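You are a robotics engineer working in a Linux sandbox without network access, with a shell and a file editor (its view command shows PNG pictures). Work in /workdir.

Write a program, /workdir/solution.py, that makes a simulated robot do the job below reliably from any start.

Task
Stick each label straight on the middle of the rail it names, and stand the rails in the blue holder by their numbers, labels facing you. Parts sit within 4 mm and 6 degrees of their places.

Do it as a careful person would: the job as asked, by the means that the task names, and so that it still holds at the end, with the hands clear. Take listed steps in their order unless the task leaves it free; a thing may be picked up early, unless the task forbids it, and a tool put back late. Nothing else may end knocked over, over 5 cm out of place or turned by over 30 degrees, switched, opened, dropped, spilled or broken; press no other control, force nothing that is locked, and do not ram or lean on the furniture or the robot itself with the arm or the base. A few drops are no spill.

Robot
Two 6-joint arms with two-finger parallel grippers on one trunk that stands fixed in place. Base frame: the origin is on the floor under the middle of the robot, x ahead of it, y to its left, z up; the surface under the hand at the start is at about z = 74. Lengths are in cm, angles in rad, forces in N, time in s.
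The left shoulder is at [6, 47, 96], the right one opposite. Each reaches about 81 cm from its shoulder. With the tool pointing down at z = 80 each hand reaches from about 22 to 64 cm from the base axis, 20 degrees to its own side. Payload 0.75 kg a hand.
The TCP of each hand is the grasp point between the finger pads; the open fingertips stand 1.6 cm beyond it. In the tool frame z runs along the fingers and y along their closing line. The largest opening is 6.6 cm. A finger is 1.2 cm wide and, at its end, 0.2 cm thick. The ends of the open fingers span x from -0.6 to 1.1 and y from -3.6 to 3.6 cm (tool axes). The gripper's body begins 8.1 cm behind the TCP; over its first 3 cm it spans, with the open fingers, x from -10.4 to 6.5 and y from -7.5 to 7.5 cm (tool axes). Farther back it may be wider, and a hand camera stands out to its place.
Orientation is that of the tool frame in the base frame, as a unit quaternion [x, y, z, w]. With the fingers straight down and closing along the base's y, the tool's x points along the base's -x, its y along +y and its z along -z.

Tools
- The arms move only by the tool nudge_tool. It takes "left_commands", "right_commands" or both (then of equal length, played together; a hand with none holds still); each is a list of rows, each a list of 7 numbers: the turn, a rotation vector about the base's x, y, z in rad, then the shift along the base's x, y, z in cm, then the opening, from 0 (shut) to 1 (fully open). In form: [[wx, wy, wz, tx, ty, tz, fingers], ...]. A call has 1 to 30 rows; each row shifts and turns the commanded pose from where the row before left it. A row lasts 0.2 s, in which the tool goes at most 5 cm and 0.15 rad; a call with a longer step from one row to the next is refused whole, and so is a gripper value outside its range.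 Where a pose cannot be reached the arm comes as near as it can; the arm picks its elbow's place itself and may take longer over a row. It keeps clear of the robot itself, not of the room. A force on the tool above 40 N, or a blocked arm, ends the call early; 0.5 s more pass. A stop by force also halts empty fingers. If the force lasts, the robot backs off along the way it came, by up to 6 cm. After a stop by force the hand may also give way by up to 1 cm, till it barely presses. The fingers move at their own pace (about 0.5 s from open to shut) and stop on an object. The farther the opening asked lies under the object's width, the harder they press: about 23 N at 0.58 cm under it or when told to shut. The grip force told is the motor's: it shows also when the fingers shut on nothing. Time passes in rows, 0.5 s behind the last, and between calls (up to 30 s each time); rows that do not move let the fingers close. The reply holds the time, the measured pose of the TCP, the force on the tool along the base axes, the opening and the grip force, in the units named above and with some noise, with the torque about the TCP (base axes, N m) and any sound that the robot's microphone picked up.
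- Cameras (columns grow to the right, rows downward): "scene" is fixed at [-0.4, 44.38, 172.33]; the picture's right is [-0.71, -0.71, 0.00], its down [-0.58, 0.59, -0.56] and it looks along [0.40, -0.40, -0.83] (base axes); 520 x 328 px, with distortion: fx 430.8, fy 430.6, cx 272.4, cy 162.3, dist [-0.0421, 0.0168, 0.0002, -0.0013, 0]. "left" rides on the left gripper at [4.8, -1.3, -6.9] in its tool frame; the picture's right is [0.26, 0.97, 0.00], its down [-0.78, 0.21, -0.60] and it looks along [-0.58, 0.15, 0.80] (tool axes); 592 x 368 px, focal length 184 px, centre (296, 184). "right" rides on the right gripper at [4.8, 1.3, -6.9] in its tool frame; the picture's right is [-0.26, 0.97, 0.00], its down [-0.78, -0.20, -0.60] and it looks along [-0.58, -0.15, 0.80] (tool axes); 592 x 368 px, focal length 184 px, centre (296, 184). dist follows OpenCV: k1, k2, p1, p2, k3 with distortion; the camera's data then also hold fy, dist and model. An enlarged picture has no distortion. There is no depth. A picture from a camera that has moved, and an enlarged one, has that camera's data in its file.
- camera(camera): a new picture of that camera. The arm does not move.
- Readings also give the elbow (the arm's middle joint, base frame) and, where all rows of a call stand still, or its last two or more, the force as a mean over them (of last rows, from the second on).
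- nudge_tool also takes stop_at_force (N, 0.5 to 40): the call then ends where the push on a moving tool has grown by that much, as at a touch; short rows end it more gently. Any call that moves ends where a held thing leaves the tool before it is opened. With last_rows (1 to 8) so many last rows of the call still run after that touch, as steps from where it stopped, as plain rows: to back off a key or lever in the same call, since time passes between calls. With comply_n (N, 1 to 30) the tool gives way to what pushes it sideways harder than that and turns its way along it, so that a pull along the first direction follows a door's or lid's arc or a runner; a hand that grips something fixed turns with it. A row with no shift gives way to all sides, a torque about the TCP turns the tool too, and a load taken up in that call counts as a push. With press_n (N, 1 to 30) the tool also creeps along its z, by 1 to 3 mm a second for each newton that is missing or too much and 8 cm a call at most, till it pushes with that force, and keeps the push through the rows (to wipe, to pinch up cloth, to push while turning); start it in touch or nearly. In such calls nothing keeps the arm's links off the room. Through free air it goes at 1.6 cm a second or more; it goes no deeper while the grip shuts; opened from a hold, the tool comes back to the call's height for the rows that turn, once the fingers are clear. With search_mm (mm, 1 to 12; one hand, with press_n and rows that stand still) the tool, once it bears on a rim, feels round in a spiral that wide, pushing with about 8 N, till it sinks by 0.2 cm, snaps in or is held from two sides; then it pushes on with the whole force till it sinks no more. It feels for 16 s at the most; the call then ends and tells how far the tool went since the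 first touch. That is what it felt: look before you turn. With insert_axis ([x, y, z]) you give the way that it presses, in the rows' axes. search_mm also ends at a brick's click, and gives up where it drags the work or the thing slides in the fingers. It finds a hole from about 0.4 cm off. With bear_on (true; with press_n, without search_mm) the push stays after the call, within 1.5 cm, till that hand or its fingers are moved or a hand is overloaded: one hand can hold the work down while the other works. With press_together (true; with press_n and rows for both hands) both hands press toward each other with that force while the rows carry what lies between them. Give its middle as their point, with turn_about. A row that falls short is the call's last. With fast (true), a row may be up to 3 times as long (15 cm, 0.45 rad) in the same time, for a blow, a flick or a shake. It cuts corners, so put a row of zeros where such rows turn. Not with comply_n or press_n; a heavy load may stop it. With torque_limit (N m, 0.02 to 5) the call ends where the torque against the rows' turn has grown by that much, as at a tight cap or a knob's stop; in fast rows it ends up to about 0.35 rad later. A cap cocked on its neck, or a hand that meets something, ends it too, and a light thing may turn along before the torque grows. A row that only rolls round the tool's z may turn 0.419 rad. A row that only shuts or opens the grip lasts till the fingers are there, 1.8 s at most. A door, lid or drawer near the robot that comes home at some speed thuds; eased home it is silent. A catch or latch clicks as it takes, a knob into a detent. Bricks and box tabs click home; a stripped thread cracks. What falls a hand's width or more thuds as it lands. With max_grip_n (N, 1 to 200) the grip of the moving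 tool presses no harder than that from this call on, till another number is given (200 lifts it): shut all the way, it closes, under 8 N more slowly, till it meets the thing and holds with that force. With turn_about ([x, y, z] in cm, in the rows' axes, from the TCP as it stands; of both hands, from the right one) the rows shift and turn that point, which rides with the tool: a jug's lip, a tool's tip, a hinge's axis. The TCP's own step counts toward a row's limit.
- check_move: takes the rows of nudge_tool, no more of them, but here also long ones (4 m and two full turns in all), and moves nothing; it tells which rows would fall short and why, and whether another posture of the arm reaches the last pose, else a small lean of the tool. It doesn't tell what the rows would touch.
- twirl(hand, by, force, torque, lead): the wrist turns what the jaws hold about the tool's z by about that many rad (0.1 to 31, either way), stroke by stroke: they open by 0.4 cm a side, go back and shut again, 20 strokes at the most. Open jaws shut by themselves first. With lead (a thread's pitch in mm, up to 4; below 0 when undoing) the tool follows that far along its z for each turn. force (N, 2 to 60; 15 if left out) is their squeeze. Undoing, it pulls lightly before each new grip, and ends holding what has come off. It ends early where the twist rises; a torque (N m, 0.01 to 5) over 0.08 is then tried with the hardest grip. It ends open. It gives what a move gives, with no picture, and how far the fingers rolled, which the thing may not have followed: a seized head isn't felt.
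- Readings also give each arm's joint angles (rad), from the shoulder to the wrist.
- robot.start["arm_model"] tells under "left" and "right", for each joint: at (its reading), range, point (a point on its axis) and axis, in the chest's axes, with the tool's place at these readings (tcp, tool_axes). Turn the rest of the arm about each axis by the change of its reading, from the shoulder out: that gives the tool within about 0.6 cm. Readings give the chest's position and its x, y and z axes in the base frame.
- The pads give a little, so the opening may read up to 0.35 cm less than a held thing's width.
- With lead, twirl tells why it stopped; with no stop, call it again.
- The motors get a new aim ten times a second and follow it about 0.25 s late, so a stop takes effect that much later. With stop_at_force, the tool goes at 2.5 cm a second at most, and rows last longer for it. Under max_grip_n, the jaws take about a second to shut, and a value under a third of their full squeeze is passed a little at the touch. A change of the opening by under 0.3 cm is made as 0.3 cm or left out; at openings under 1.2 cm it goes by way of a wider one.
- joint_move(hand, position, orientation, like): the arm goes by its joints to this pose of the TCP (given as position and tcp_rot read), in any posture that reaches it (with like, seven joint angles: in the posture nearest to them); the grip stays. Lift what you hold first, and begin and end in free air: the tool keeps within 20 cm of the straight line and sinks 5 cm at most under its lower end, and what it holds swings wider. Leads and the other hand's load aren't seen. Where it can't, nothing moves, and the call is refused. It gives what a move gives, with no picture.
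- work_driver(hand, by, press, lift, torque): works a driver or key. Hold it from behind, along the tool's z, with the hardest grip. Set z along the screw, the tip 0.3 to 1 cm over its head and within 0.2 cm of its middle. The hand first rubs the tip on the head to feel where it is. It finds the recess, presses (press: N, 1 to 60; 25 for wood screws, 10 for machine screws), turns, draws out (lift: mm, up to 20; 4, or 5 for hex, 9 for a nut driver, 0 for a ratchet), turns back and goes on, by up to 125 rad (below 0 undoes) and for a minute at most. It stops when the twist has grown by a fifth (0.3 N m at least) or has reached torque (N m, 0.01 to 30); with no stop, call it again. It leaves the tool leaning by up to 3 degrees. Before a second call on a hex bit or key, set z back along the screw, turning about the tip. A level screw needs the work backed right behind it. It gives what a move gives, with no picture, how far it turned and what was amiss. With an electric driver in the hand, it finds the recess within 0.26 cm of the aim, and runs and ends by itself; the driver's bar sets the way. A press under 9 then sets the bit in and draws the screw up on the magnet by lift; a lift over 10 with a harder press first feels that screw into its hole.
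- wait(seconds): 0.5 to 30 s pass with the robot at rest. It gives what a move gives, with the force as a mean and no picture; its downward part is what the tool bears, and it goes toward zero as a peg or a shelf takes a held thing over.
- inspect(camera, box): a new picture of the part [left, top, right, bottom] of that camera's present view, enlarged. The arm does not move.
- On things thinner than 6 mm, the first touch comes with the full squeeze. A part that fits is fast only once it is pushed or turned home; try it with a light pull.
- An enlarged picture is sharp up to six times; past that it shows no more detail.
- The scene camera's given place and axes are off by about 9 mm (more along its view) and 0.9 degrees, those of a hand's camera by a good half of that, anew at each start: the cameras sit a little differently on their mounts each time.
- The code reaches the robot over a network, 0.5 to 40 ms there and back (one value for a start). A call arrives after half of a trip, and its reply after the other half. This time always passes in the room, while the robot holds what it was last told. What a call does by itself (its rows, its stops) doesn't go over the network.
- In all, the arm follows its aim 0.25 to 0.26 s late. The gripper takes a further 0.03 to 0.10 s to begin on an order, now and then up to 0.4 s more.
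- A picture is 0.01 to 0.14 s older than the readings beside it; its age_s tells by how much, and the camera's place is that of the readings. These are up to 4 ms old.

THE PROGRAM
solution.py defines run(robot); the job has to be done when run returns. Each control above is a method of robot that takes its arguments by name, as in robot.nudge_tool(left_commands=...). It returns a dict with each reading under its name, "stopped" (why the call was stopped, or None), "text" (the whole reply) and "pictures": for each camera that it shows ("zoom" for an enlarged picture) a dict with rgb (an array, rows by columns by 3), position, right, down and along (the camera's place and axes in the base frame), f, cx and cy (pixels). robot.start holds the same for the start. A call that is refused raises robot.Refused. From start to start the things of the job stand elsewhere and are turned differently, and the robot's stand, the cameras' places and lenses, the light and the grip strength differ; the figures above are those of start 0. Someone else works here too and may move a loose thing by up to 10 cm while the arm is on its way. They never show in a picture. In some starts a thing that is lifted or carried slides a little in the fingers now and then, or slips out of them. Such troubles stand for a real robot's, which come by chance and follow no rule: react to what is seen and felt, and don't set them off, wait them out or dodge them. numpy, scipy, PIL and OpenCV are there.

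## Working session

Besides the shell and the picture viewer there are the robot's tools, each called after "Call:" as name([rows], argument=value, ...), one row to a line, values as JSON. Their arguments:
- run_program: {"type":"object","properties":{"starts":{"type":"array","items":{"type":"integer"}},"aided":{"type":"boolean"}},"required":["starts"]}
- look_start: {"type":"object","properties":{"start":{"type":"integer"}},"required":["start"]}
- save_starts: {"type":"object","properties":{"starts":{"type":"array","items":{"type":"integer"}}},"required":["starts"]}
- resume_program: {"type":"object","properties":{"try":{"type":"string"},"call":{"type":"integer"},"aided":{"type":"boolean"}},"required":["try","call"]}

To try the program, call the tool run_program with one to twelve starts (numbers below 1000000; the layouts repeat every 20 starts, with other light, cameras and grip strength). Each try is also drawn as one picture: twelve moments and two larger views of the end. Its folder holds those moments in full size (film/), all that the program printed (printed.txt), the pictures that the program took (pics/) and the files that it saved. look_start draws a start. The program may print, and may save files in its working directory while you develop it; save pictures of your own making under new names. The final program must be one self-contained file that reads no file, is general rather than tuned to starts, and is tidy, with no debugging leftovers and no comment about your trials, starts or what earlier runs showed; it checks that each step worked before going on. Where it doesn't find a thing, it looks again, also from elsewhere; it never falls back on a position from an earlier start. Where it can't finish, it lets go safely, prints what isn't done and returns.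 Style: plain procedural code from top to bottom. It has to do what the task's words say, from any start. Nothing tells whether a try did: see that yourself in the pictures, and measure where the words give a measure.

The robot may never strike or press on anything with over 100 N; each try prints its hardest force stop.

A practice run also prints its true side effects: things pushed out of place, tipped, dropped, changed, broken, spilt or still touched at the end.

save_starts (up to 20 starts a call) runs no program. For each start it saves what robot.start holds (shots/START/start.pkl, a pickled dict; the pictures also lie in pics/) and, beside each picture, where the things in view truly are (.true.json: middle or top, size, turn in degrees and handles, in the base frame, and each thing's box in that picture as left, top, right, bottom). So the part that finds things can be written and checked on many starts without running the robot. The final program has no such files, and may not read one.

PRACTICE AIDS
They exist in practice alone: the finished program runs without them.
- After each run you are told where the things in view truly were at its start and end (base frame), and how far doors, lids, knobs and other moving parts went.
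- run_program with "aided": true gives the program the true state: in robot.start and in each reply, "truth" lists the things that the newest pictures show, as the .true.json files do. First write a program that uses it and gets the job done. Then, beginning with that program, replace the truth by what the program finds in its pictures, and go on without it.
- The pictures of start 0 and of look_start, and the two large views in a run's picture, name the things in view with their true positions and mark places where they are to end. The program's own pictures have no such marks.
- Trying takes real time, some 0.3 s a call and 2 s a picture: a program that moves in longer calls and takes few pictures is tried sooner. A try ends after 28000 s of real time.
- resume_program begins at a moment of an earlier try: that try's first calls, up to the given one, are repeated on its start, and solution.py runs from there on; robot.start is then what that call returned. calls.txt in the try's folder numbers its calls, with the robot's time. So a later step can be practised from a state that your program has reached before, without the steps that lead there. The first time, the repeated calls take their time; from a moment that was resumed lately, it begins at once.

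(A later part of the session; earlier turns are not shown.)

```bash
cd /workdir; cat src/a_base.py src/b_see.py
```

```text
"""Label the four rails and stand them in the blue holder.

Lengths are in cm and poses are 4 x 4 matrices in the base frame.  The arms' readings are off by
some degrees, so one Kalman filter learns each arm's joint offsets and camera mount together with
the places of the things, from the edges that the hand cameras see.
"""
import re
from itertools import islice, permutations, product

import cv2
import numpy as np

S = {}          # the robot, its last readings and all that has been learnt so far
HANDS = ("left", "right")


class Trouble(Exception):
    """A step did not work."""


# ---------------------------------------------------------------- geometry

inv = np.linalg.inv
norm = np.linalg.norm
rad = np.radians


def unit(v):
    return np.array(v, float) / norm(v)


def wrap(angle):
    return (angle + np.pi) % (2 * np.pi) - np.pi


def turn(vector):
    return cv2.Rodrigues(np.array(vector, float))[0]


def turn_vector(R):
    v = np.array([R[2, 1] - R[1, 2], R[0, 2] - R[2, 0], R[1, 0] - R[0, 1]]) / 2
    sine, cosine = norm(v), (np.trace(R) - 1) / 2
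    if cosine < -0.99:
        return cv2.Rodrigues(R)[0].ravel()
    return v * (np.arctan2(sine, cosine) / sine if sine > 1e-9 else 1)


def frame(R=np.eye(3), p=(0, 0, 0)):
    T = np.eye(4)
    T[:3, :3], T[:3, 3] = R, p
    return T


def shift(x=0, y=0, z=0):
    return frame(p=(x, y, z))


def about_x(a):
    c, s = np.cos(a), np.sin(a)
    return np.array([[1, 0, 0, 0], [0, c, -s, 0], [0, s, c, 0], [0, 0, 0, 1.0]])


def about_y(a):
    c, s = np.cos(a), np.sin(a)
    return np.array([[c, 0, s, 0], [0, 1, 0, 0], [-s, 0, c, 0], [0, 0, 0, 1.0]])


def about_z(a):
    c, s = np.cos(a), np.sin(a)
    return np.array([[c, -s, 0, 0], [s, c, 0, 0], [0, 0, 1, 0], [0, 0, 0, 1.0]])


def apply(T, points):
    return np.asarray(points, float) @ T[:3, :3].T + T[:3, 3]


def small_move(d):
    return frame(turn(d[3:]), d[:3])


def difference(A, B):
    """The shift and turn, in the axes of A, that lead from A to B."""
    D = inv(A) @ B
    return np.r_[D[:3, 3], turn_vector(D[:3, :3])]


def between(A, B, share):
    return A @ small_move(difference(A, B) * share)


def pointing(heading, pitch, roll=0):
    """Fingers along a heading, pitched below the level; at roll 0 the camera is underneath."""
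    return about_z(heading) @ about_y(np.pi / 2 + pitch) @ about_z(roll)


def yaw_of(v):
    return np.arctan2(v[1], v[0])


# ---------------------------------------------------------------- the arms

SHOULDER = {"left": np.array([6.0, 47.0, 96.0]), "right": np.array([6.0, -47.0, 96.0])}
UPPER_ARM, ELBOW_BEND, FOREARM, HAND = 30.585, 0.19595, 30.0, 19.97
JOINT_RANGE = np.array([[-3.05, -1.81, 0.04, -3.05, -1.83, -3.05], [3.05, 1.22, 3.1, 3.05, 2.19, 3.05]])
FRICTION_LAG = np.array([0.0025, 0.011, 0.0075, 0.004, 0.006, 0.003])
FULL_GAP = 6.6
TIP = np.array([0.36, 0.0, 1.5])       # middle of the shut fingertips in the tool frame


def forward(hand, q):
    a, b = q[1] + ELBOW_BEND, q[1] + q[2]
    wrist = shift(UPPER_ARM * np.sin(a) + FOREARM * np.sin(b), 0, UPPER_ARM * np.cos(a) + FOREARM * np.cos(b))
    return (shift(*SHOULDER[hand]) @ about_z(q[0]) @ wrist @ about_y(b) @ about_z(q[3])
            @ about_y(q[4]) @ about_z(q[5]) @ shift(z=HAND))


def inverse(hand, T):
    """Joint angles with the elbow up and the wrist bent down; None where the arm is too short."""
    wrist = T[:3, 3] - HAND * T[:3, 2] - SHOULDER[hand]
    d = norm(wrist)
    if not 2 < d < UPPER_ARM + FOREARM - 0.01:
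        return None
    waist, lean = yaw_of(wrist), np.arccos(wrist[2] / d)
    a = lean - np.arccos((UPPER_ARM ** 2 + d * d - FOREARM ** 2) / (2 * UPPER_ARM * d))
    b = lean + np.arccos((FOREARM ** 2 + d * d - UPPER_ARM ** 2) / (2 * FOREARM * d))
    M = (about_z(waist) @ about_y(b)).T[:3, :3] @ T[:3, :3]
    return np.array([waist, a - ELBOW_BEND, b - a + ELBOW_BEND, np.arctan2(M[1, 2], M[0, 2]),
                     np.arccos(np.clip(M[2, 2], -1, 1)), np.arctan2(M[2, 1], -M[2, 0])])


def joints(hand):
    q = np.array(S["reading"][hand + "_joint angles"])[[0, 1, 3, 4, 5, 6]]
    return q * [-1, 1, 1, -1, 1, -1] if hand == "left" else q


def gap(hand):
    return S["reading"][hand + "_finger_gap"]


def joint_errors(hand, q, x=None):
    """True minus read joint angles: fixed offsets, and a sag that grows with the reach."""
    e = value(hand, x)
    a, b = np.sin(q[1] + ELBOW_BEND), np.sin(q[1] + q[2])
    return e[:6] + [0, e[6] * (a + b - 1.2), e[7] * (b - 0.9), 0, 0, 0]


def tool_pose(hand):
    q = joints(hand)
    return forward(hand, q + joint_errors(hand, q))


def joints_for(hand, T):
    """What the joints have to read for the tool to be truly at T; None if out of reach."""
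    q = inverse(hand, T)
    if q is None:
        return None
    q = q - joint_errors(hand, q)
    return q if (q > JOINT_RANGE[0]).all() and (q < JOINT_RANGE[1]).all() else None


# ---------------------------------------------------------------- the filter

def add_unknown(name, mean, spread):
    """Enter an unknown in the filter, or forget what was known of it."""
    if name not in S["index"]:
        n = len(S["x"])
        S["index"][name] = slice(n, n + len(mean))
        S["x"], S["P"] = np.pad(S["x"], (0, len(mean))), np.pad(S["P"], (0, len(mean)))
    i = S["index"][name]
    S["x"][i] = mean
    S["P"][i, :] = S["P"][:, i] = 0
    S["P"][i, i] = np.diag(np.square(spread))


def value(name, x=None):
    return (S["x"] if x is None else x)[S["index"][name]]


def sensitivity(pose_of, names, x):
    """The pose that the state x stands for, and how it changes with the named unknowns."""
    T, H = pose_of(x), np.zeros((6, len(x)))
    for name in names:
        for k in range(S["index"][name].start, S["index"][name].stop):
            nudged = x.copy()
            nudged[k] += 1e-4
            H[:, k] = difference(T, pose_of(nudged)) / 1e-4
    return T, H


def learn(pose_of, names, seen, noise):
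    """An iterated Kalman update from a seen pose; one too far from the expected is left out."""
    x = S["x"]
    for _ in range(3):
        expected, H = sensitivity(pose_of, names, x)
        residual = difference(expected, seen) + H @ (x - S["x"])
        weight = inv(H @ S["P"] @ H.T + noise)
        gain = S["P"] @ H.T @ weight
        x = S["x"] + gain @ residual
    if not residual @ weight @ residual < 45:
        return False
    P = S["P"] - gain @ H @ S["P"]
    S["x"], S["P"] = x, (P + P.T) / 2
    return True


# ---------------------------------------------------------------- moving

def play(hand, rows, **options):
    for k in range(0, len(rows), 30):
        part = [[float(v) for v in row] for row in rows[k:k + 30]]
        S["reading"] = S["robot"].nudge_tool(**{hand + "_commands": part}, **options)
        if S["reading"]["stopped"]:
            return False
    return True


def rows_through(hand, path):
    poses = [forward(hand, q) for q in path]
    return np.array([np.r_[turn_vector(B[:3, :3] @ A[:3, :3].T), B[:3, 3] - A[:3, 3], S["grip"][hand]]
                     for A, B in zip(poses, poses[1:])])


def shortfall(hand, poses):
    """By how much the robot would fall short of the poses in order to keep clear of itself."""
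    path = [joints_for(hand, T) for T in poses]
    if any(q is None for q in path):
        return np.inf
    rows = rows_through(hand, [*np.linspace(joints(hand), path[0], 9), *path[1:]])
    text = S["robot"].check_move(**{hand + "_commands": rows.tolist()})["text"]
    return max((float(cm) for row, cm in re.findall(r"row (\d+): [^;]*; short by ([\d.]+)", text) if int(row) >= 8),
               default=0)


def rows_along(hand, path, step=4.5):
    """Rows that follow a path of joint angles."""
    rows = []
    for q0, q1 in zip(path, path[1:]):
        for n in range(1, 200):
            part = rows_through(hand, np.linspace(q0, q1, n + 1))
            if (norm(part[:, :3], axis=1).max() < 0.14 and norm(part[:, 3:6], axis=1).max() < step
                    and np.abs(q1 - q0).max() / n < 0.2):
                break
        rows += list(part)
    return rows


def with_opening(hand, rows, opening):
    """The same move, with the fingers going to a new opening on the way."""
    change = opening / FULL_GAP - S["grip"][hand]
    stages = max(1, int(abs(change) * FULL_GAP / 0.4))
    parts = -(-stages // len(rows))
    rows = np.repeat(np.array(rows) / parts, parts, axis=0)
    rows[:, 6] = S["grip"][hand] + change * np.ceil(np.arange(1, len(rows) + 1) * stages / len(rows)) / stages
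    rows[:, 6], S["grip"][hand] = np.clip(rows[:, 6], 0, 1), opening / FULL_GAP
    return rows


def follow(hand, path, step=4.5, opening=None, touching=False):
    """Lead the joints along a path; each one's command runs ahead by what friction holds back.
    What they fall short beyond that is made up for in the next move, unless the tool is touching."""
    start, lag, before = joints(hand), S["lag"][hand], S["lead"][hand]
    commands, last = [start + before], start
    for q in path:
        moves = np.abs(q - last) > 0.0016
        lead = 0.85 * lag * np.sign(q - last) * moves
        last = np.where(moves, q, last)
        commands.append(last + lead)
    rows = rows_along(hand, commands, step)
    done = play(hand, rows if opening is None else with_opening(hand, rows, opening))
    short = commands[-1] - joints(hand)
    S["lead"][hand] = np.zeros(6) if not done else short if touching else np.clip(short, -lag, lag)
    return done


def settle(hand, q, within=0.1, tries=8):
    """Each move ends a little off by chance: try again till the tool is near enough."""
    for k in range(tries):
        d = difference(forward(hand, joints(hand)), forward(hand, q))
        if norm(d[:3]) < within * (1 + k / tries) and norm(d[3:]) < 0.01 + within / 15:
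            break
        follow(hand, [q])


def line(hand, poses, step=3.0):
    """Joint path on which the tool goes straight from pose to pose; None if it can't."""
    path = []
    for A, B in zip(poses, poses[1:]):
        d = difference(A, B)
        n = int(max(norm(d[:3]) / step, norm(d[3:]) / 0.12)) + 1
        path += [joints_for(hand, between(A, B, k / n)) for k in range(1, n + 1)]
    if any(q is None for q in path) or (len(path) > 1 and np.abs(np.diff(path, axis=0)).max() > 1):
        return None
    return path


def slide(hand, *poses, step=3.0, within=0.1, **options):
    """Go in straight lines through the poses, and settle on the last unless within is None."""
    path = line(hand, [tool_pose(hand), *poses], step)
    if path is None:
        raise Trouble(f"the {hand} arm can't reach")
    done = follow(hand, path, **options)
    if done and within:
        settle(hand, path[-1], within)
    return done


def set_grip(hand, opening, **options):
    S["grip"][hand] = opening / FULL_GAP
    play(hand, [[0] * 6 + [S["grip"][hand]]], **options)


# ---------------------------------------------------------------- edges in pictures

FINGER_EDGES = [((0.83, 0.16, 1.6), (1.67, 1.9, -2.5), 20), ((0.85, 0.01, 1.5), (-0.124, 0, 1.47), 8),
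                ((-0.124, 0, 1.47), (-1.718, 0.434, -2.995), 20)]
FINGER_HULLS = [[(0.85, 0, 1.55), (0.83, 0.16, 1.6), (-0.15, 0, 1.5), (1.67, 1.9, -2.5), (1.65, 0.4, -2.5),
                 (-3.05, 0.8, -6.7), (-3.05, 3, -6.7), (2.05, 2.8, -4.5)],
                [(1.65, 0.4, -2.5), (1.75, 2.4, -2.7), (2.65, 0.5, -3.6), (2.65, 2.4, -3.6), (2.95, 0.6, -4.4),
                 (2.95, 2.5, -4.4), (2.75, 0.7, -6), (2.75, 2.7, -6), (-1.25, 0.7, -6.7), (-1.25, 3, -6.7)]]


def camera_frame(picture):
    U, _, V = np.linalg.svd(np.stack([picture["right"], picture["down"], picture["along"]], 1))
    return frame(U @ V, picture["position"])


def look(hand, box=None):
    """A picture of the hand's camera, or an enlarged part of its view."""
    if box is None:
        picture = S["robot"].camera(camera=hand)["pictures"][hand]
    else:
        picture = S["robot"].inspect(camera=hand, box=[int(v) for v in box])["pictures"]["zoom"]
    q = joints(hand)
    view = dict(picture, hand=hand, q=q, gap=gap(hand),
                read=camera_frame(picture) @ inv(S["mount"][hand]) @ inv(forward(hand, q)),
                light=cv2.GaussianBlur(picture["rgb"].astype(np.float32), (0, 0), 0.7) + 12)
    view["hidden"] = finger_mask(view)
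    log_view(view)  # DEV
    return view


def mount(hand, x=None):
    e = value(hand + " camera", x)
    return S["mount"][hand] @ small_move(e)


def camera_pose(view, x=None):
    hand, q = view["hand"], view["q"]
    return view["read"] @ forward(hand, q + joint_errors(hand, q, x)) @ mount(hand, x)


def pixels(view, points):
    """Where points given in the camera's axes appear."""
    depth = np.maximum(points[..., 2:], 0.5)
    return view["f"] * points[..., :2] / depth + [view["cx"] - 0.5, view["cy"] - 0.5]


def sample(image, uv, outside=None):
    uv = uv.astype(np.float32)
    border = cv2.BORDER_REPLICATE if outside is None else cv2.BORDER_CONSTANT
    return cv2.remap(image, uv[..., 0], uv[..., 1], cv2.INTER_LINEAR, borderMode=border, borderValue=outside or 0)


def on_finger(points, side, opening):
    return (np.array(points, float) + [0, opening / 2, 0]) * [1, side, 1]


def cover(view, mask, points, grow=0):
    """Paint the outline of points given in the camera's axes into a mask."""
    hull = cv2.convexHull(np.clip(pixels(view, points), -20000, 20000).astype(np.int32))
    cv2.fillConvexPoly(mask, hull, 1)
    if grow:
        cv2.polylines(mask, [hull], True, 1, int(2 * grow * view["f"] / 184) + 1)


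def finger_mask(view):
    mask = np.zeros(view["rgb"].shape[:2], np.uint8)
    for side in (1, -1):
        for hull in FINGER_HULLS:
            cover(view, mask, apply(inv(mount(view["hand"])), on_finger(hull, side, view["gap"])), 2.5)
    return mask


def edge(a, b, inside, sign, count):
    """Points on an edge; each row: place, direction, way to the inside, +1 / -1 / 0 for a
    brighter / darker / unknown inside."""
    a, b = np.array(a, float), np.array(b, float)
    along = unit(b - a)
    inward = unit(inside - a - ((inside - a) @ along) * along)
    return np.array([np.r_[a + (b - a) * (k + 0.5) / count, along, inward, sign] for k in range(count)])


def outline(corners, sign, spacing=0.25, sides=(0, 1, 2, 3)):
    C = np.array(corners, float)
    return np.vstack([edge(C[k], C[(k + 1) % 4], C.mean(0), sign, max(2, int(norm(C[k] - C[(k + 1) % 4]) / spacing)))
                      for k in sides])


def rectangle(x0, x1, y0, y1, z=0):
    return [(x0, y0, z), (x1, y0, z), (x1, y1, z), (x0, y1, z)]


def moved(model, T):
    return np.c_[apply(T, model[:, :3]), model[:, 3:6] @ T[:3, :3].T, model[:, 6:9] @ T[:3, :3].T, model[:, 9]]


def find_edges(view, model, T, radius, hidden):
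    """The strongest edge across each model point: its place, normal, weight, and if it's in sight."""
    points = apply(T, model[:, :3])
    uv = pixels(view, points)
    along = pixels(view, apply(T, model[:, :3] + 0.01 * model[:, 3:6])) - uv
    along /= norm(along, axis=1)[:, None] + 1e-9
    normal = np.c_[-along[:, 1], along[:, 0]]
    inward = pixels(view, apply(T, model[:, :3] + 0.01 * model[:, 6:9])) - uv
    normal *= np.where((inward * normal).sum(1) < 0, -1, 1)[:, None]
    s = np.arange(-radius - 1, radius + 1.01, 0.5)
    across = uv[:, None] + s[None, :, None] * normal[:, None]
    profile = np.mean([sample(view["light"], across + k * along[:, None]) for k in (-3, -1.5, 0, 1.5, 3)], axis=0)
    slope, s = (profile[:, 4:] - profile[:, :-4]) / profile.mean(1, keepdims=True), s[2:-2]
    greenness = slope @ np.float32((-0.5, 1, -0.5))
    strength = np.where(model[:, 9:] * slope.mean(2) < 0, 0, np.sqrt((slope ** 2).mean(2) + 1.5 * greenness ** 2))
    low, mid, high = strength[:, :-2], strength[:, 1:-1], strength[:, 2:]
    peaks = np.sqrt(mid) * (mid >= np.maximum(low, high)) * (1 - 0.4 * (s[1:-1] / radius) ** 2)
    best = (np.arange(len(model)), peaks.argmax(1))
    low, mid, high = low[best], mid[best], high[best]
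    offset = s[1:-1][best[1]] + 0.25 * np.clip((low - high) / np.minimum(low - 2 * mid + high, -1e-6), -1, 1)
    found = uv + offset[:, None] * normal
    size = np.array(view["rgb"].shape[1::-1])
    seen = (uv > 2).all(1) & (uv < size - 3).all(1) & (points[:, 2] > 1)
    if hidden is not None:
        seen &= sample(hidden, np.stack([uv, found], 1)).max(1) == 0
    return found, normal, seen * (peaks[best] > 0) * np.clip((mid - 0.025) / 0.08, 0, 1), seen


def fit_edges(view, model, expected, spread, radii, hidden, start=None):
    """The pose, in the camera's axes, that lays the model on the picture's edges.  spread is the
    covariance of the expected pose."""
    T, stiffness = (expected if start is None else start), inv(spread)
    for radius in radii:
        found, normal, weight, seen = find_edges(view, model, T, radius, hidden)
        for share in (0.6, 0.4, 0.3, 0.25):
            points = apply(T, model[:, :3])
            error = ((pixels(view, points) - found) * normal).sum(1)
            depth = np.maximum(points[:, 2:], 0.5)
            slope = (np.c_[normal, -(normal * points[:, :2]).sum(1) / depth[:, 0]] * view["f"] / depth) @ T[:3, :3]
            J = np.c_[slope, np.cross(model[:, :3], slope)]
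            scale = max(0.7, radius * share)
            w = weight / (1 + (error / scale) ** 2) ** 2 / (4 * scale ** 2)
            information = J.T @ (J * w[:, None])
            T = T @ small_move(-np.linalg.solve(information + stiffness,
                                                J.T @ (w * error) + stiffness @ difference(expected, T)))
    good = (weight > 0.2) & (np.abs(error) < 1.2)
    return dict(pose=T, information=information, good=good, seen=seen, count=good.sum(),
                share=good.sum() / max(seen.sum(), 1))


def search_edges(view, model, expected, spread, hidden):
    """Like fit_edges, but from several first guesses where the expected pose is vague."""
    points = model[::7, :3]
    uv = pixels(view, apply(expected, points))
    inside = (uv > 0).all(1) & (uv < view["rgb"].shape[1::-1]).all(1)
    root, chance = np.linalg.cholesky(spread), np.random.default_rng(0)
    guesses = [expected @ small_move(root @ chance.normal(size=6)) for _ in range(48)]
    blur = np.mean([norm(pixels(view, apply(T, points)) - uv, axis=1)[inside].mean() for T in guesses]
                   ) if inside.any() else 0
    radii = [r for r in (12, 8, 5) if r < 2.5 * blur + 3] + [3, 2, 2]
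    best = fit_edges(view, model, expected, 4 * spread, radii, hidden)
    starts = [(expected, (3, 2, 2))] + [(T, radii) for T in guesses[:max(0, int(2 * blur - 6))]]
    for T, radii in starts:
        if best["share"] > 0.87 and best["count"] > 40:
            break
        best = max(best, fit_edges(view, model, expected, 4 * spread, radii, hidden, T), key=lambda f: f["count"])
    return best


def measure(view, model, pose_of, names, hidden, slack=(0.05, 0.003), least=(30, 0.55), accept=None):
    """Find a model near where the filter expects it in the picture, and learn from that."""
    if len(model) < least[0]:
        return False
    expected, H = sensitivity(pose_of, names, S["x"])
    floor = np.diag(np.repeat(slack, 3) ** 2)
    fit = search_edges(view, model, expected, H @ S["P"] @ H.T + 4 * floor, hidden)
    fit["noise"] = inv(fit["information"] + np.diag([0.01] * 3 + [1] * 3)) + floor
    ok = (fit["count"] >= least[0] and fit["share"] >= least[1] and (accept is None or accept(fit))
          and learn(pose_of, names, fit["pose"], fit["noise"]))
    note(view, model, fit, names, ok)  # DEV
    return ok


def fingers_model(opening):
    return np.vstack([edge(*on_finger([a, b, (0.15, 0.6, -0.6)], side, opening), -1, count)[1:-1]
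                      for side in (1, -1) for a, b, count in FINGER_EDGES])


def measure_fingers(view):
    hand = view["hand"]
    return measure(view, fingers_model(view["gap"]), lambda x: inv(mount(hand, x)), [hand + " camera"],
                   None, (0.015, 0.002), (50, 0.6))
```

```bash
cd /workdir; cat src/c_things.py src/d_room.py
```

```text
# ---------------------------------------------------------------- the things

RAIL_LENGTH = {"grey": 15.0, "oak": 18.0, "white": 21.0, "walnut": 24.0}
RAIL_WIDTH, RAIL_THICKNESS = 5.5, 1.8
LABEL_PITCH, DISPENSER_HEIGHT = 6.0, 7.55
POCKET_PITCH, HOLDER_HEIGHT, POCKET_FLOOR = 7.17, 4.8, 0.8
SWATCH = (-0.07, 1.75, 1.07, 2.78)
LABEL_MODEL = np.vstack([outline(rectangle(-2, 2, -3, 3), 1), outline(rectangle(*SWATCH), -1)])
ON_FACE = shift(z=RAIL_THICKNESS / 2)
PLATFORM = (shift(-15, 0, 80.5), np.array([33.0, 60.0, 3.0]))       # the robot's own


def place(name, x=None):
    """Frame of a thing on the table: x to its right, y along it or away from its front."""
    px, py, yaw = value(name, x)
    height = DISPENSER_HEIGHT if name == "dispenser" else 0 if name == "holder" else RAIL_THICKNESS / 2
    return shift(px, py, value("table", x)[0] + height) @ about_z(yaw)


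def set_place(name, T, spread=(0.3, 0.3, 0.02)):
    add_unknown(name, [T[0, 3], T[1, 3], yaw_of(T[:2, 0])], spread)
    S["where"][name] = "table"


def label_slot(k):
    return shift((k - 1.5) * LABEL_PITCH)


def pocket(number, x=None):
    return place("holder", x) @ shift((number - 2.5) * POCKET_PITCH, 0, POCKET_FLOOR)


def standing(name, x=None):
    """Frame of a rail that stands in its pocket with the label to the front."""
    return pocket(S["number"][name], x) @ shift(z=RAIL_LENGTH[name] / 2) @ about_x(np.pi / 2)


def in_hand(x=None):
    return S["grasp"] @ small_move(value("slip", x))


def pose(name):
    where = S["where"][name]
    return place(name) if where == "table" else standing(name) if where == "holder" else tool_pose(where) @ in_hand()


def shape(name):
    """The boxes that make up a thing: middle and half sizes."""
    if name == "holder":
        return [(shift(z=2.4), np.array([14.75, 2.0, 2.4])), (shift(z=0.4), np.array([17.2, 3.3, 0.4]))]
    if name == "dispenser":
        return [(shift(0, 4.15, -3.8), np.array([12.5, 4.75, 3.75]))]
    return [(np.eye(4), np.array([RAIL_WIDTH, RAIL_LENGTH[name], RAIL_THICKNESS]) / 2)]


def boxes(but=()):
    return [PLATFORM] + [(pose(name) @ B, half) for name in S["where"] if name not in but for B, half in shape(name)]


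def corners(half):
    return np.array([(a, b, c) for a in (1, -1) for b in (1, -1) for c in (1, -1)]) * half


def blocked(eye, points, obstacles, grow):
    """Which points are hidden from the eye by one of the boxes."""
    hit = np.zeros(points.shape[:-1], bool)
    for B, half in obstacles:
        start = apply(inv(B), eye)
        way = apply(inv(B), points) - start + 1e-9
        near, far = (-np.sign(way) * (half + grow) - start) / way, (np.sign(way) * (half + grow) - start) / way
        hit |= np.maximum(near.max(-1), 0) < np.minimum(far.min(-1), 1)
    return hit


def model_of(name):
    """All the edges of a thing."""
    if name == "dispenser":
        parts = [outline(rectangle(-11.95, 11.95, -0.6, 8.38), 1, 0.4, (1, 2, 3))]
        parts += [moved(LABEL_MODEL, T) for T in S["on liner"].values()]
    elif name == "holder":
        parts = [outline(rectangle(-14.73, 14.73, -2, 2, HOLDER_HEIGHT), 0, 0.5, (1, 2, 3)),
                 outline(rectangle(-17.2, 17.2, -3.3, 3.3, POCKET_FLOOR), 0, 0.8)]
        for k in range(4):
            middle = shift((k - 1.5) * POCKET_PITCH)
            parts += [moved(outline(rectangle(-3.11, 3.11, -1.21, 1.21, HOLDER_HEIGHT), -1, 0.35), middle),
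                      moved(outline(rectangle(-1.53, 1.53, 1.12, 3.97, 2.0), 1), middle @ about_x(np.pi / 2))]
    else:
        ends = corners(shape(name)[0][1])
        parts = [edge(a, b, np.zeros(3), 0, int(norm(a - b) * (2.5 if a[1] != b[1] else 4)))[1:-1]
                 for a in ends for b in ends if (a != b).sum() == 1 and (a >= b).all()]
        if name in S["on rail"]:
            parts.append(moved(label_model(name), S["on rail"][name]))
    return np.vstack(parts)


def label_model(name):
    """A label's edges; on the white rail only the swatch stands out."""
    return outline(rectangle(*SWATCH), -1, 0.12) if name == "white" else LABEL_MODEL


def in_sight(view, name, T, model):
    """The part of a thing's model that nothing hides when the thing is at T."""
    eye, points = camera_pose(view)[:3, 3], apply(T, model[:, :3])
    own = [(T @ B, half) for B, half in shape(name)]
    return model[~blocked(eye, points, own, -0.04) & ~blocked(eye, points, boxes([name]), 0.15)]


# ---------------------------------------------------------------- finding things by colour

# lightness, warmth and greenness (logarithms of colour ratios) less those of the table, and their spreads
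COLOURS = {"table": ((-0.05, 0, 0), (0.4, 0.1, 0.03)), "walnut": ((-0.45, 0.25, -0.14), (0.25, 0.09, 0.04)),
           "white": ((0.62, 0, -0.095), (0.18, 0.12, 0.035)), "oak": ((0.06, 0.59, -0.055), (0.3, 0.12, 0.04)),
           "grey": ((-0.1, -0.045, -0.1), (0.22, 0.08, 0.03)), "holder": ((-0.3, -0.95, -0.17), (0.5, 0.22, 0.07))}
KINDS = list(COLOURS) + ["other", "unseen"]
CELL = 0.5
GRID = np.stack(np.meshgrid(np.arange(0, 90, CELL), np.arange(-90, 70, CELL)), -1)


def tones(light):
    r, g, b = np.moveaxis(np.log(light - 8), -1, 0)
    return np.stack([(r + g + b) / 3, r - b, g - (r + b) / 2], -1)


def kinds(view):
    """For each pixel, the index in KINDS of what it looks like."""
    if "kinds" not in view:
        c = tones(cv2.GaussianBlur(view["light"], (0, 0), 1))
        green = (c[..., 2] > 0.055) & (np.abs(c[..., 1] - 0.1) < 0.3) & (view["hidden"] == 0)
        if green.mean() > 0.04:
            S["table tones"][view["hand"]] = np.median(c[green], axis=0)
        c = c - S["table tones"][view["hand"]]
        unlike = [norm((c - mean) / spread, axis=2) for mean, spread in COLOURS.values()]
        view["kinds"] = np.argmin(unlike + [np.full(green.shape, 2.7)], axis=0).astype(np.uint8)
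        view["kinds"][view["hidden"] > 0] = KINDS.index("unseen")
    return view["kinds"]


def kinds_at(view, points):
    """The kinds that are seen at points given in the camera's axes."""
    uv = pixels(view, points).astype(np.float32)
    uv[points[..., 2] < 1] = -9
    return cv2.remap(kinds(view), uv[..., 0], uv[..., 1], cv2.INTER_NEAREST, borderValue=KINDS.index("unseen"))


def from_above(view, height, but):
    """The picture's kinds laid on a level plane over the table."""
    points = np.dstack([GRID, np.full(GRID.shape[:2], value("table")[0] + height)])
    C = camera_pose(view)
    plan = kinds_at(view, apply(inv(C), points))
    slanting = norm(points - C[:3, 3], axis=2) > 2.2 * (C[2, 3] - points[0, 0, 2])
    plan[slanting | blocked(C[:3, 3], points, boxes(but), 0)] = KINDS.index("unseen")
    return plan


def spot(view, name):
    """Where in the picture a patch of the thing's colour and size lies; None if nowhere."""
    if name == "holder":
        kind, height, inner, outer = "holder", 3.0, (14.5, 1.8), (19.0, 5.0)
    elif name == "dispenser":
        kind, height, inner, outer = "white", DISPENSER_HEIGHT, (11.6, 4.2), (12.6, 5.1)
    else:
        half = shape(name)[0][1][:2]
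        kind, height, inner, outer = name, RAIL_THICKNESS, half - 0.3, half + 0.7
    plan = from_above(view, height, [name])
    alike = (plan == KINDS.index(kind)).astype(np.float32)
    inside = 2 * alike - (plan != KINDS.index("unseen"))
    around = np.float32([{"table": 1, "oak": 0, "walnut": 0, "unseen": 0, kind: -2}.get(k, -1) for k in KINDS])[plan]
    if alike.sum() * CELL ** 2 < 1.5 * inner[0] * inner[1]:
        return None
    steps = np.arange(-44, 45) * CELL
    square, best = np.stack(np.meshgrid(steps, steps), -1), (1.0, None)
    for yaw in rad(np.arange(-180, 0, 4)):
        local = square @ about_z(yaw)[:2, :2]
        off = np.abs(local)
        body, ring = (off < inner).all(2), (off < np.add(outer, 1.5)).all(2) & (off > outer).any(2)
        if name == "dispenser":
            ring &= local[..., 1] > -inner[1]       # the labels stand out there
        elif name in S["on rail"]:
            body &= (off > (2.3, 3.3)).any(2)
        filled, framed = cv2.filter2D(inside, -1, body / body.sum()), cv2.filter2D(around, -1, ring / ring.sum())
        score = (filled + framed) * (filled > 0.55) * (framed > 0.25)
        if score.max() > best[0]:
            best = score.max(), shift(*GRID.reshape(-1, 2)[score.argmax()]) @ about_z(yaw)
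    if best[1] is None:
        return None
    return best[1] @ (shift(y=-3.7) if name == "dispenser" else np.eye(4))


def looks_like(view, name, T):
    """Whether the ends of a thing at T, in the camera's axes, would lie on pixels of its colour."""
    if name == "holder":
        kind, points = name, [(x, y, HOLDER_HEIGHT) for x in (11, 12, 13, 14) for y in (-1.6, 1.6)]
    elif name == "dispenser":
        kind, points = "white", [(x, y, 0) for x in (8, 9, 10, 11) for y in (4, 5, 6, 7.5)]
    else:
        kind, points = name, [(x, RAIL_LENGTH[name] / 2 - y, 0.9) for x in (-2, 0, 2) for y in (0.6, 1.4, 2.2, 3.5)]
    points = apply(T, np.r_[points, np.multiply(points, (1, -1, 1) if name in RAIL_LENGTH else (-1, 1, 1))])
    C = camera_pose(view)
    seen = kinds_at(view, points[None])[0][~blocked(C[:3, 3], apply(C, points), boxes([name]), 0.3)]
    return (seen == KINDS.index(kind)).sum() >= 0.75 * (seen != KINDS.index("unseen")).sum()


def refine(view, name, fits=None):
    """Measure a thing near its known place; given a list, only put the fit in there."""
    def accept(fit):
        alike = looks_like(view, name, fit["pose"]) or (
            fits is None and fit["share"] > 0.85 and np.diag(fit["noise"])[:2].max() < 0.2 ** 2)
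        if alike and fits is not None:
            fits.append(fit)
        return alike and fits is None

    hand, way = view["hand"], camera_pose(view)[:3, 3] - place(name)[:3, 3]
    return way[2] > 0.45 * norm(way) and measure(
        view, in_sight(view, name, place(name), model_of(name)), lambda x: inv(camera_pose(view, x)) @ place(name, x),
        [hand, hand + " camera", name, "table"], view["hidden"], least=(60, 0.62), accept=accept)


def discover(view, name):
    """Look for a thing anywhere in the picture; if it isn't where it was, forget its old place."""
    guess, hand, fits = spot(view, name), view["hand"], []
    if guess is None:
        return False
    known = S["where"].get(name) == "table"
    if known and name in RAIL_LENGTH and guess[:2, 0] @ place(name)[:2, 0] < 0:
        guess = guess @ about_z(np.pi)
    before = S["x"].copy(), S["P"].copy(), dict(S["index"]), dict(S["where"])
    for half_turn in (0, np.pi) if name in S["on rail"] else (0,):
        set_place(name, guess @ about_z(half_turn), (0.7, 0.7, 0.04))
        refine(view, name, fits)
    S["x"], S["P"], S["index"], S["where"] = before
    fit = max(fits, key=lambda f: f["count"], default=None)
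    if fit is None or fit["share"] < 0.7:
        return False
    finding = (lambda x: inv(camera_pose(view, x)) @ place(name, x), [hand, hand + " camera", name, "table"],
               fit["pose"], fit["noise"])
    if not (known and learn(*finding)):
        set_place(name, camera_pose(view) @ fit["pose"], (5, 5, 0.3))
        learn(*finding)
    return True


def is_standing(view, name):
    """Whether a rail is seen in its pocket, where it may lean a little."""
    foot = shift(y=-RAIL_LENGTH[name] / 2)
    model = moved(in_sight(view, name, standing(name), model_of(name)), inv(foot))
    if len(model) < 60:
        return False
    expected = inv(camera_pose(view)) @ standing(name) @ foot
    fit = search_edges(view, model, expected, np.diag(np.square((0.25, 0.2, 0.25, 0.03, 0.02, 0.015))), view["hidden"])
    off = difference(expected, fit["pose"])
    good = fit["count"] > 60 and fit["share"] > 0.65 and norm(off[:3]) < 1.2 and norm(off[3:]) < 0.17
    note(view, model, fit, ["standing"], good); say("standing", off.round(2), fit["count"], round(fit["share"], 2))  # DEV
    return good


def find(view, name):
    return (S["where"].get(name) == "table" and refine(view, name)) or discover(view, name)


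def begin(robot):
    S.clear()
    S.update({"robot": robot, "reading": robot.start, "x": np.zeros(0), "P": np.zeros((0, 0)),
              "on liner": {k: label_slot(k) for k in range(4)}, "label in hand": None, "lost": set(),
              "to clutter": np.where(GRID[..., 0] < 50, 50 - GRID[..., 0], 0)})
    S.update({key: {} for key in ("index", "grip", "lag", "lead", "mount", "where", "on rail", "table tones")})
    add_unknown("table", [74.0], [0.15])
    for hand in HANDS:
        S["grip"][hand], S["lag"][hand], S["lead"][hand] = 1.0, FRICTION_LAG.copy(), np.zeros(6)
        S["mount"][hand] = inv(forward(hand, joints(hand))) @ camera_frame(robot.start["pictures"][hand])
        S["table tones"][hand] = np.array([4.7, 0.1, 0.1])
        add_unknown(hand, np.zeros(8), [0.008, 0.012, 0.012, 0.03, 0.025, 0.05, 0.004, 0.006])
        add_unknown(hand + " camera", np.zeros(6), [0.3, 0.3, 0.7, 0.008, 0.008, 0.008])


# ---------------------------------------------------------------- keeping clear

# balls (x, y, z, radius) that fill a shut finger, the hand and a label held by its end
FINGER_BALLS = np.array([(0.05, 0.1, 1.4, 0.2), (0.7, 0.1, 1.4, 0.2), (-0.2, 0.3, 0.5, 0.3), (0.8, 0.35, 0.5, 0.35),
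                         (-0.4, 0.5, -0.6, 0.45), (0.8, 0.6, -0.6, 0.55), (-0.7, 0.8, -2, 0.7), (0.9, 1, -2, 0.9),
                         (-1, 1.3, -4, 1.2), (1.5, 1.4, -4, 1.4), (-1.3, 1.6, -6.3, 1.6), (1.3, 1.6, -6.3, 1.6)])
HAND_BALLS = np.array([(x, y, -9.4, 1.7) for x in (-1, 1.2) for y in (-6.2, -3.7, -1.2, 1.2, 3.7, 6.2)]
                      + [(5.4, -1.3, -7.7, 1.6), (5.4, 1.3, -7.7, 1.6), (-8.6, 0, -11.9, 2.9), (-4.8, 0, -13, 2.4),
                         (0, 0, -12.5, 3.2), (0, 0, -16, 3.6), (0, 0, -20, 3.8)])
LABEL_BALLS = np.array([(x, 0, z, 0.6) for x in (-1.2, 0.4, 2) for z in (2.6, 4.4, 6.2)])
CLUTTER_TOP = 101.0
WRIST_BEND = 0.25       # the wrist is kept this far from straight, where the robot can't steer it


def map_table(views):
    """From several pictures: how far each cell is from the table's rim, and from unknown things on it."""
    plans = np.array([from_above(view, 0, ()) for view in views])
    green = cv2.morphologyEx(np.uint8((plans == KINDS.index("table")).any(0)), cv2.MORPH_OPEN, np.ones((5, 5)))
    _, parts, sizes, _ = cv2.connectedComponentsWithStats(green)
    top = np.zeros_like(green)
    cv2.fillConvexPoly(top, cv2.convexHull(cv2.findNonZero(np.uint8(parts == 1 + sizes[1:, 4].argmax()))), 1)
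    clutter = top * (1 - green) * (plans != KINDS.index("unseen")).any(0)
    clutter = cv2.morphologyEx(clutter, cv2.MORPH_OPEN, np.ones((9, 9)))
    S["to rim"], S["to clutter"] = (cv2.distanceTransform(m, cv2.DIST_L2, 5) * CELL for m in (top, 1 - clutter))


def on_map(name, points):
    cells = np.clip(np.rint((points[:, :2] - GRID[0, 0]) / CELL).astype(int), 0, np.array(GRID.shape[1::-1]) - 1)
    return S[name][cells[:, 1], cells[:, 0]]


def rail_balls(name, T):
    end = RAIL_LENGTH[name] / 2 - 0.7
    middles = apply(T, [(x, y, 0) for x in (-2.05, 0, 2.05) for y in np.linspace(-end, end, int(end) + 2)])
    return np.c_[middles, np.full(len(middles), 0.9)]


def room(but=(), more=()):
    """The boxes to keep clear of, stacked for room_around."""
    frames, halves = zip(*boxes(but), *more)
    return inv(np.array(frames)), np.array(halves)


def room_around(balls, obstacles):
    """Each ball's distance from the boxes and from the unknown things."""
    frames, halves = obstacles
    points = balls[:, :3]
    out = np.abs(points @ frames[:, :3, :3].transpose(0, 2, 1) + frames[:, None, :3, 3]) - halves[:, None]
    to_boxes = (norm(np.maximum(out, 0), axis=2) + np.minimum(out.max(2), 0)).min(0)
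    return np.minimum(to_boxes, np.maximum(on_map("to clutter", points), points[:, 2] - CLUTTER_TOP)) - balls[:, 3]


def clearance(hand, q, obstacles, opening, load=None):
    """How near the arm, and the balls that it carries, come to anything.  The fingers' ends may be at the table."""
    q = q + joint_errors(hand, q)
    T, shoulder = forward(hand, q), SHOULDER[hand]
    finger = FINGER_BALLS + (0, opening / 2, 0, 0)
    tool = np.vstack([finger, finger * (1, -1, 1, 1), HAND_BALLS] + ([] if load is None else [load]))
    tool[:, :3] = apply(T, tool[:, :3])
    elbow = apply(shift(*shoulder) @ about_z(q[0]) @ about_y(q[1] + ELBOW_BEND), (0, 0, UPPER_ARM))
    forearm = np.c_[np.linspace(elbow, apply(T, (0, 0, -HAND)), 6), np.full(6, 3.6)]
    trunk = np.vstack([np.c_[np.linspace(shoulder, elbow, 7)[:6], [4.5, 4, 3.5, 3, 3, 3]], (*shoulder[:2], 87, 7)])
    to_self = norm(tool[:, None, :3] - trunk[:, :3], axis=2) - tool[:, 3:] - trunk[:, 3]
    body = tool[2 * len(finger):2 * len(finger) + len(HAND_BALLS)]
    lowest = min((body[:, 2] - body[:, 3]).min(), (tool[:, 2] - tool[:, 3]).min() + 1)
    return min(room_around(np.vstack([tool, forearm]), obstacles).min(), to_self.min(), lowest - value("table")[0])


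def reach(hand, T):
    """Joint readings for a pose at which the arm works well; None if there are none."""
    q = joints_for(hand, T)
    return q if q is not None and q[4] > WRIST_BEND and 0.55 < q[2] < 2.86 and abs(q[[3, 5]]).max() < 2.97 else None


def passable(hand, poses, obstacles, opening, least, load=None, step=2.5):
    """Whether the arm can go straight through the poses with more than the least clearance."""
    if any(reach(hand, T) is None for T in poses):
        return False
    path = line(hand, [poses[0], *poses], step)
    return bool(path) and all(q[4] > WRIST_BEND and clearance(hand, q, obstacles, opening, load) > least for q in path)


def held_by(hand):
    return [name for name, where in S["where"].items() if where == hand]


def route(hand, goal, margin):
    """A joint path to a pose that keeps clear of everything, rising over things where needed."""
    held = held_by(hand)
    load = rail_balls(held[0], in_hand()) if held else LABEL_BALLS if S["label in hand"] and hand == "right" else None
    obstacles, opening = room(held), max(gap(hand), S["grip"][hand] * FULL_GAP)
    start, end = joints(hand), joints_for(hand, goal)
    if end is None:
        return None
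    ends = [(forward(hand, q), clearance(hand, q, obstacles, opening, load)) for q in (start, end)]

    def clear(path):
        for q in path:
            T = forward(hand, q)
            needed = min([margin] + [near - 0.3 + 0.1 * norm(T[:3, 3] - E[:3, 3]) for E, near in ends])
            if q[4] < min(WRIST_BEND, start[4] - 0.05) or clearance(hand, q, obstacles, opening, load) < needed:
                return False
        return True

    def by_joints(*stops):
        return [q for a, b in zip(stops, stops[1:])
                for q in np.linspace(a, b, int(np.abs((b - a) * (50, 50, 40, 20, 25, 12)).max() / 2.5) + 2)[1:]]

    here = tool_pose(hand)
    rises = sorted(((a, b) for a in (0, 4, 8, 14, 20) for b in (0, 4, 8, 14, 20)), key=sum)
    for a, b in rises if held else ():
        path = line(hand, [here, shift(z=a) @ here, shift(z=b) @ goal, goal], 2.5)
        if path and clear(path):
            return path
    for a, b in rises:
        up, down = line(hand, [here, shift(z=a) @ here]), line(hand, [shift(z=b) @ goal] * 2 + [goal])
        if up and down and clear(path := up + by_joints(up[-1], down[0]) + down):
            return path
    chance = np.random.default_rng(0)
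    for _ in range(300):
        stops = [q + chance.normal((0, -0.3, -0.1, 0, 0.2, 0), (0.2, 0.2, 0.2, 0.3, 0.3, 0.3)) for q in (start, end)]
        stops = np.clip(stops, JOINT_RANGE[0] + 0.1, JOINT_RANGE[1] - 0.1)
        if clear(stops) and clear(path := by_joints(start, *stops, end)):
            return path
    return None


def travel(hand, goal, within=0.4, margin=2.0):
    path = route(hand, goal, margin)
    if path is None:
        raise Trouble(f"the {hand} arm finds no free way")
    if not follow(hand, path, 2.6 if held_by(hand) else 4.5):
        raise Trouble(f"the {hand} arm was stopped on its way")
    settle(hand, path[-1], within)
```

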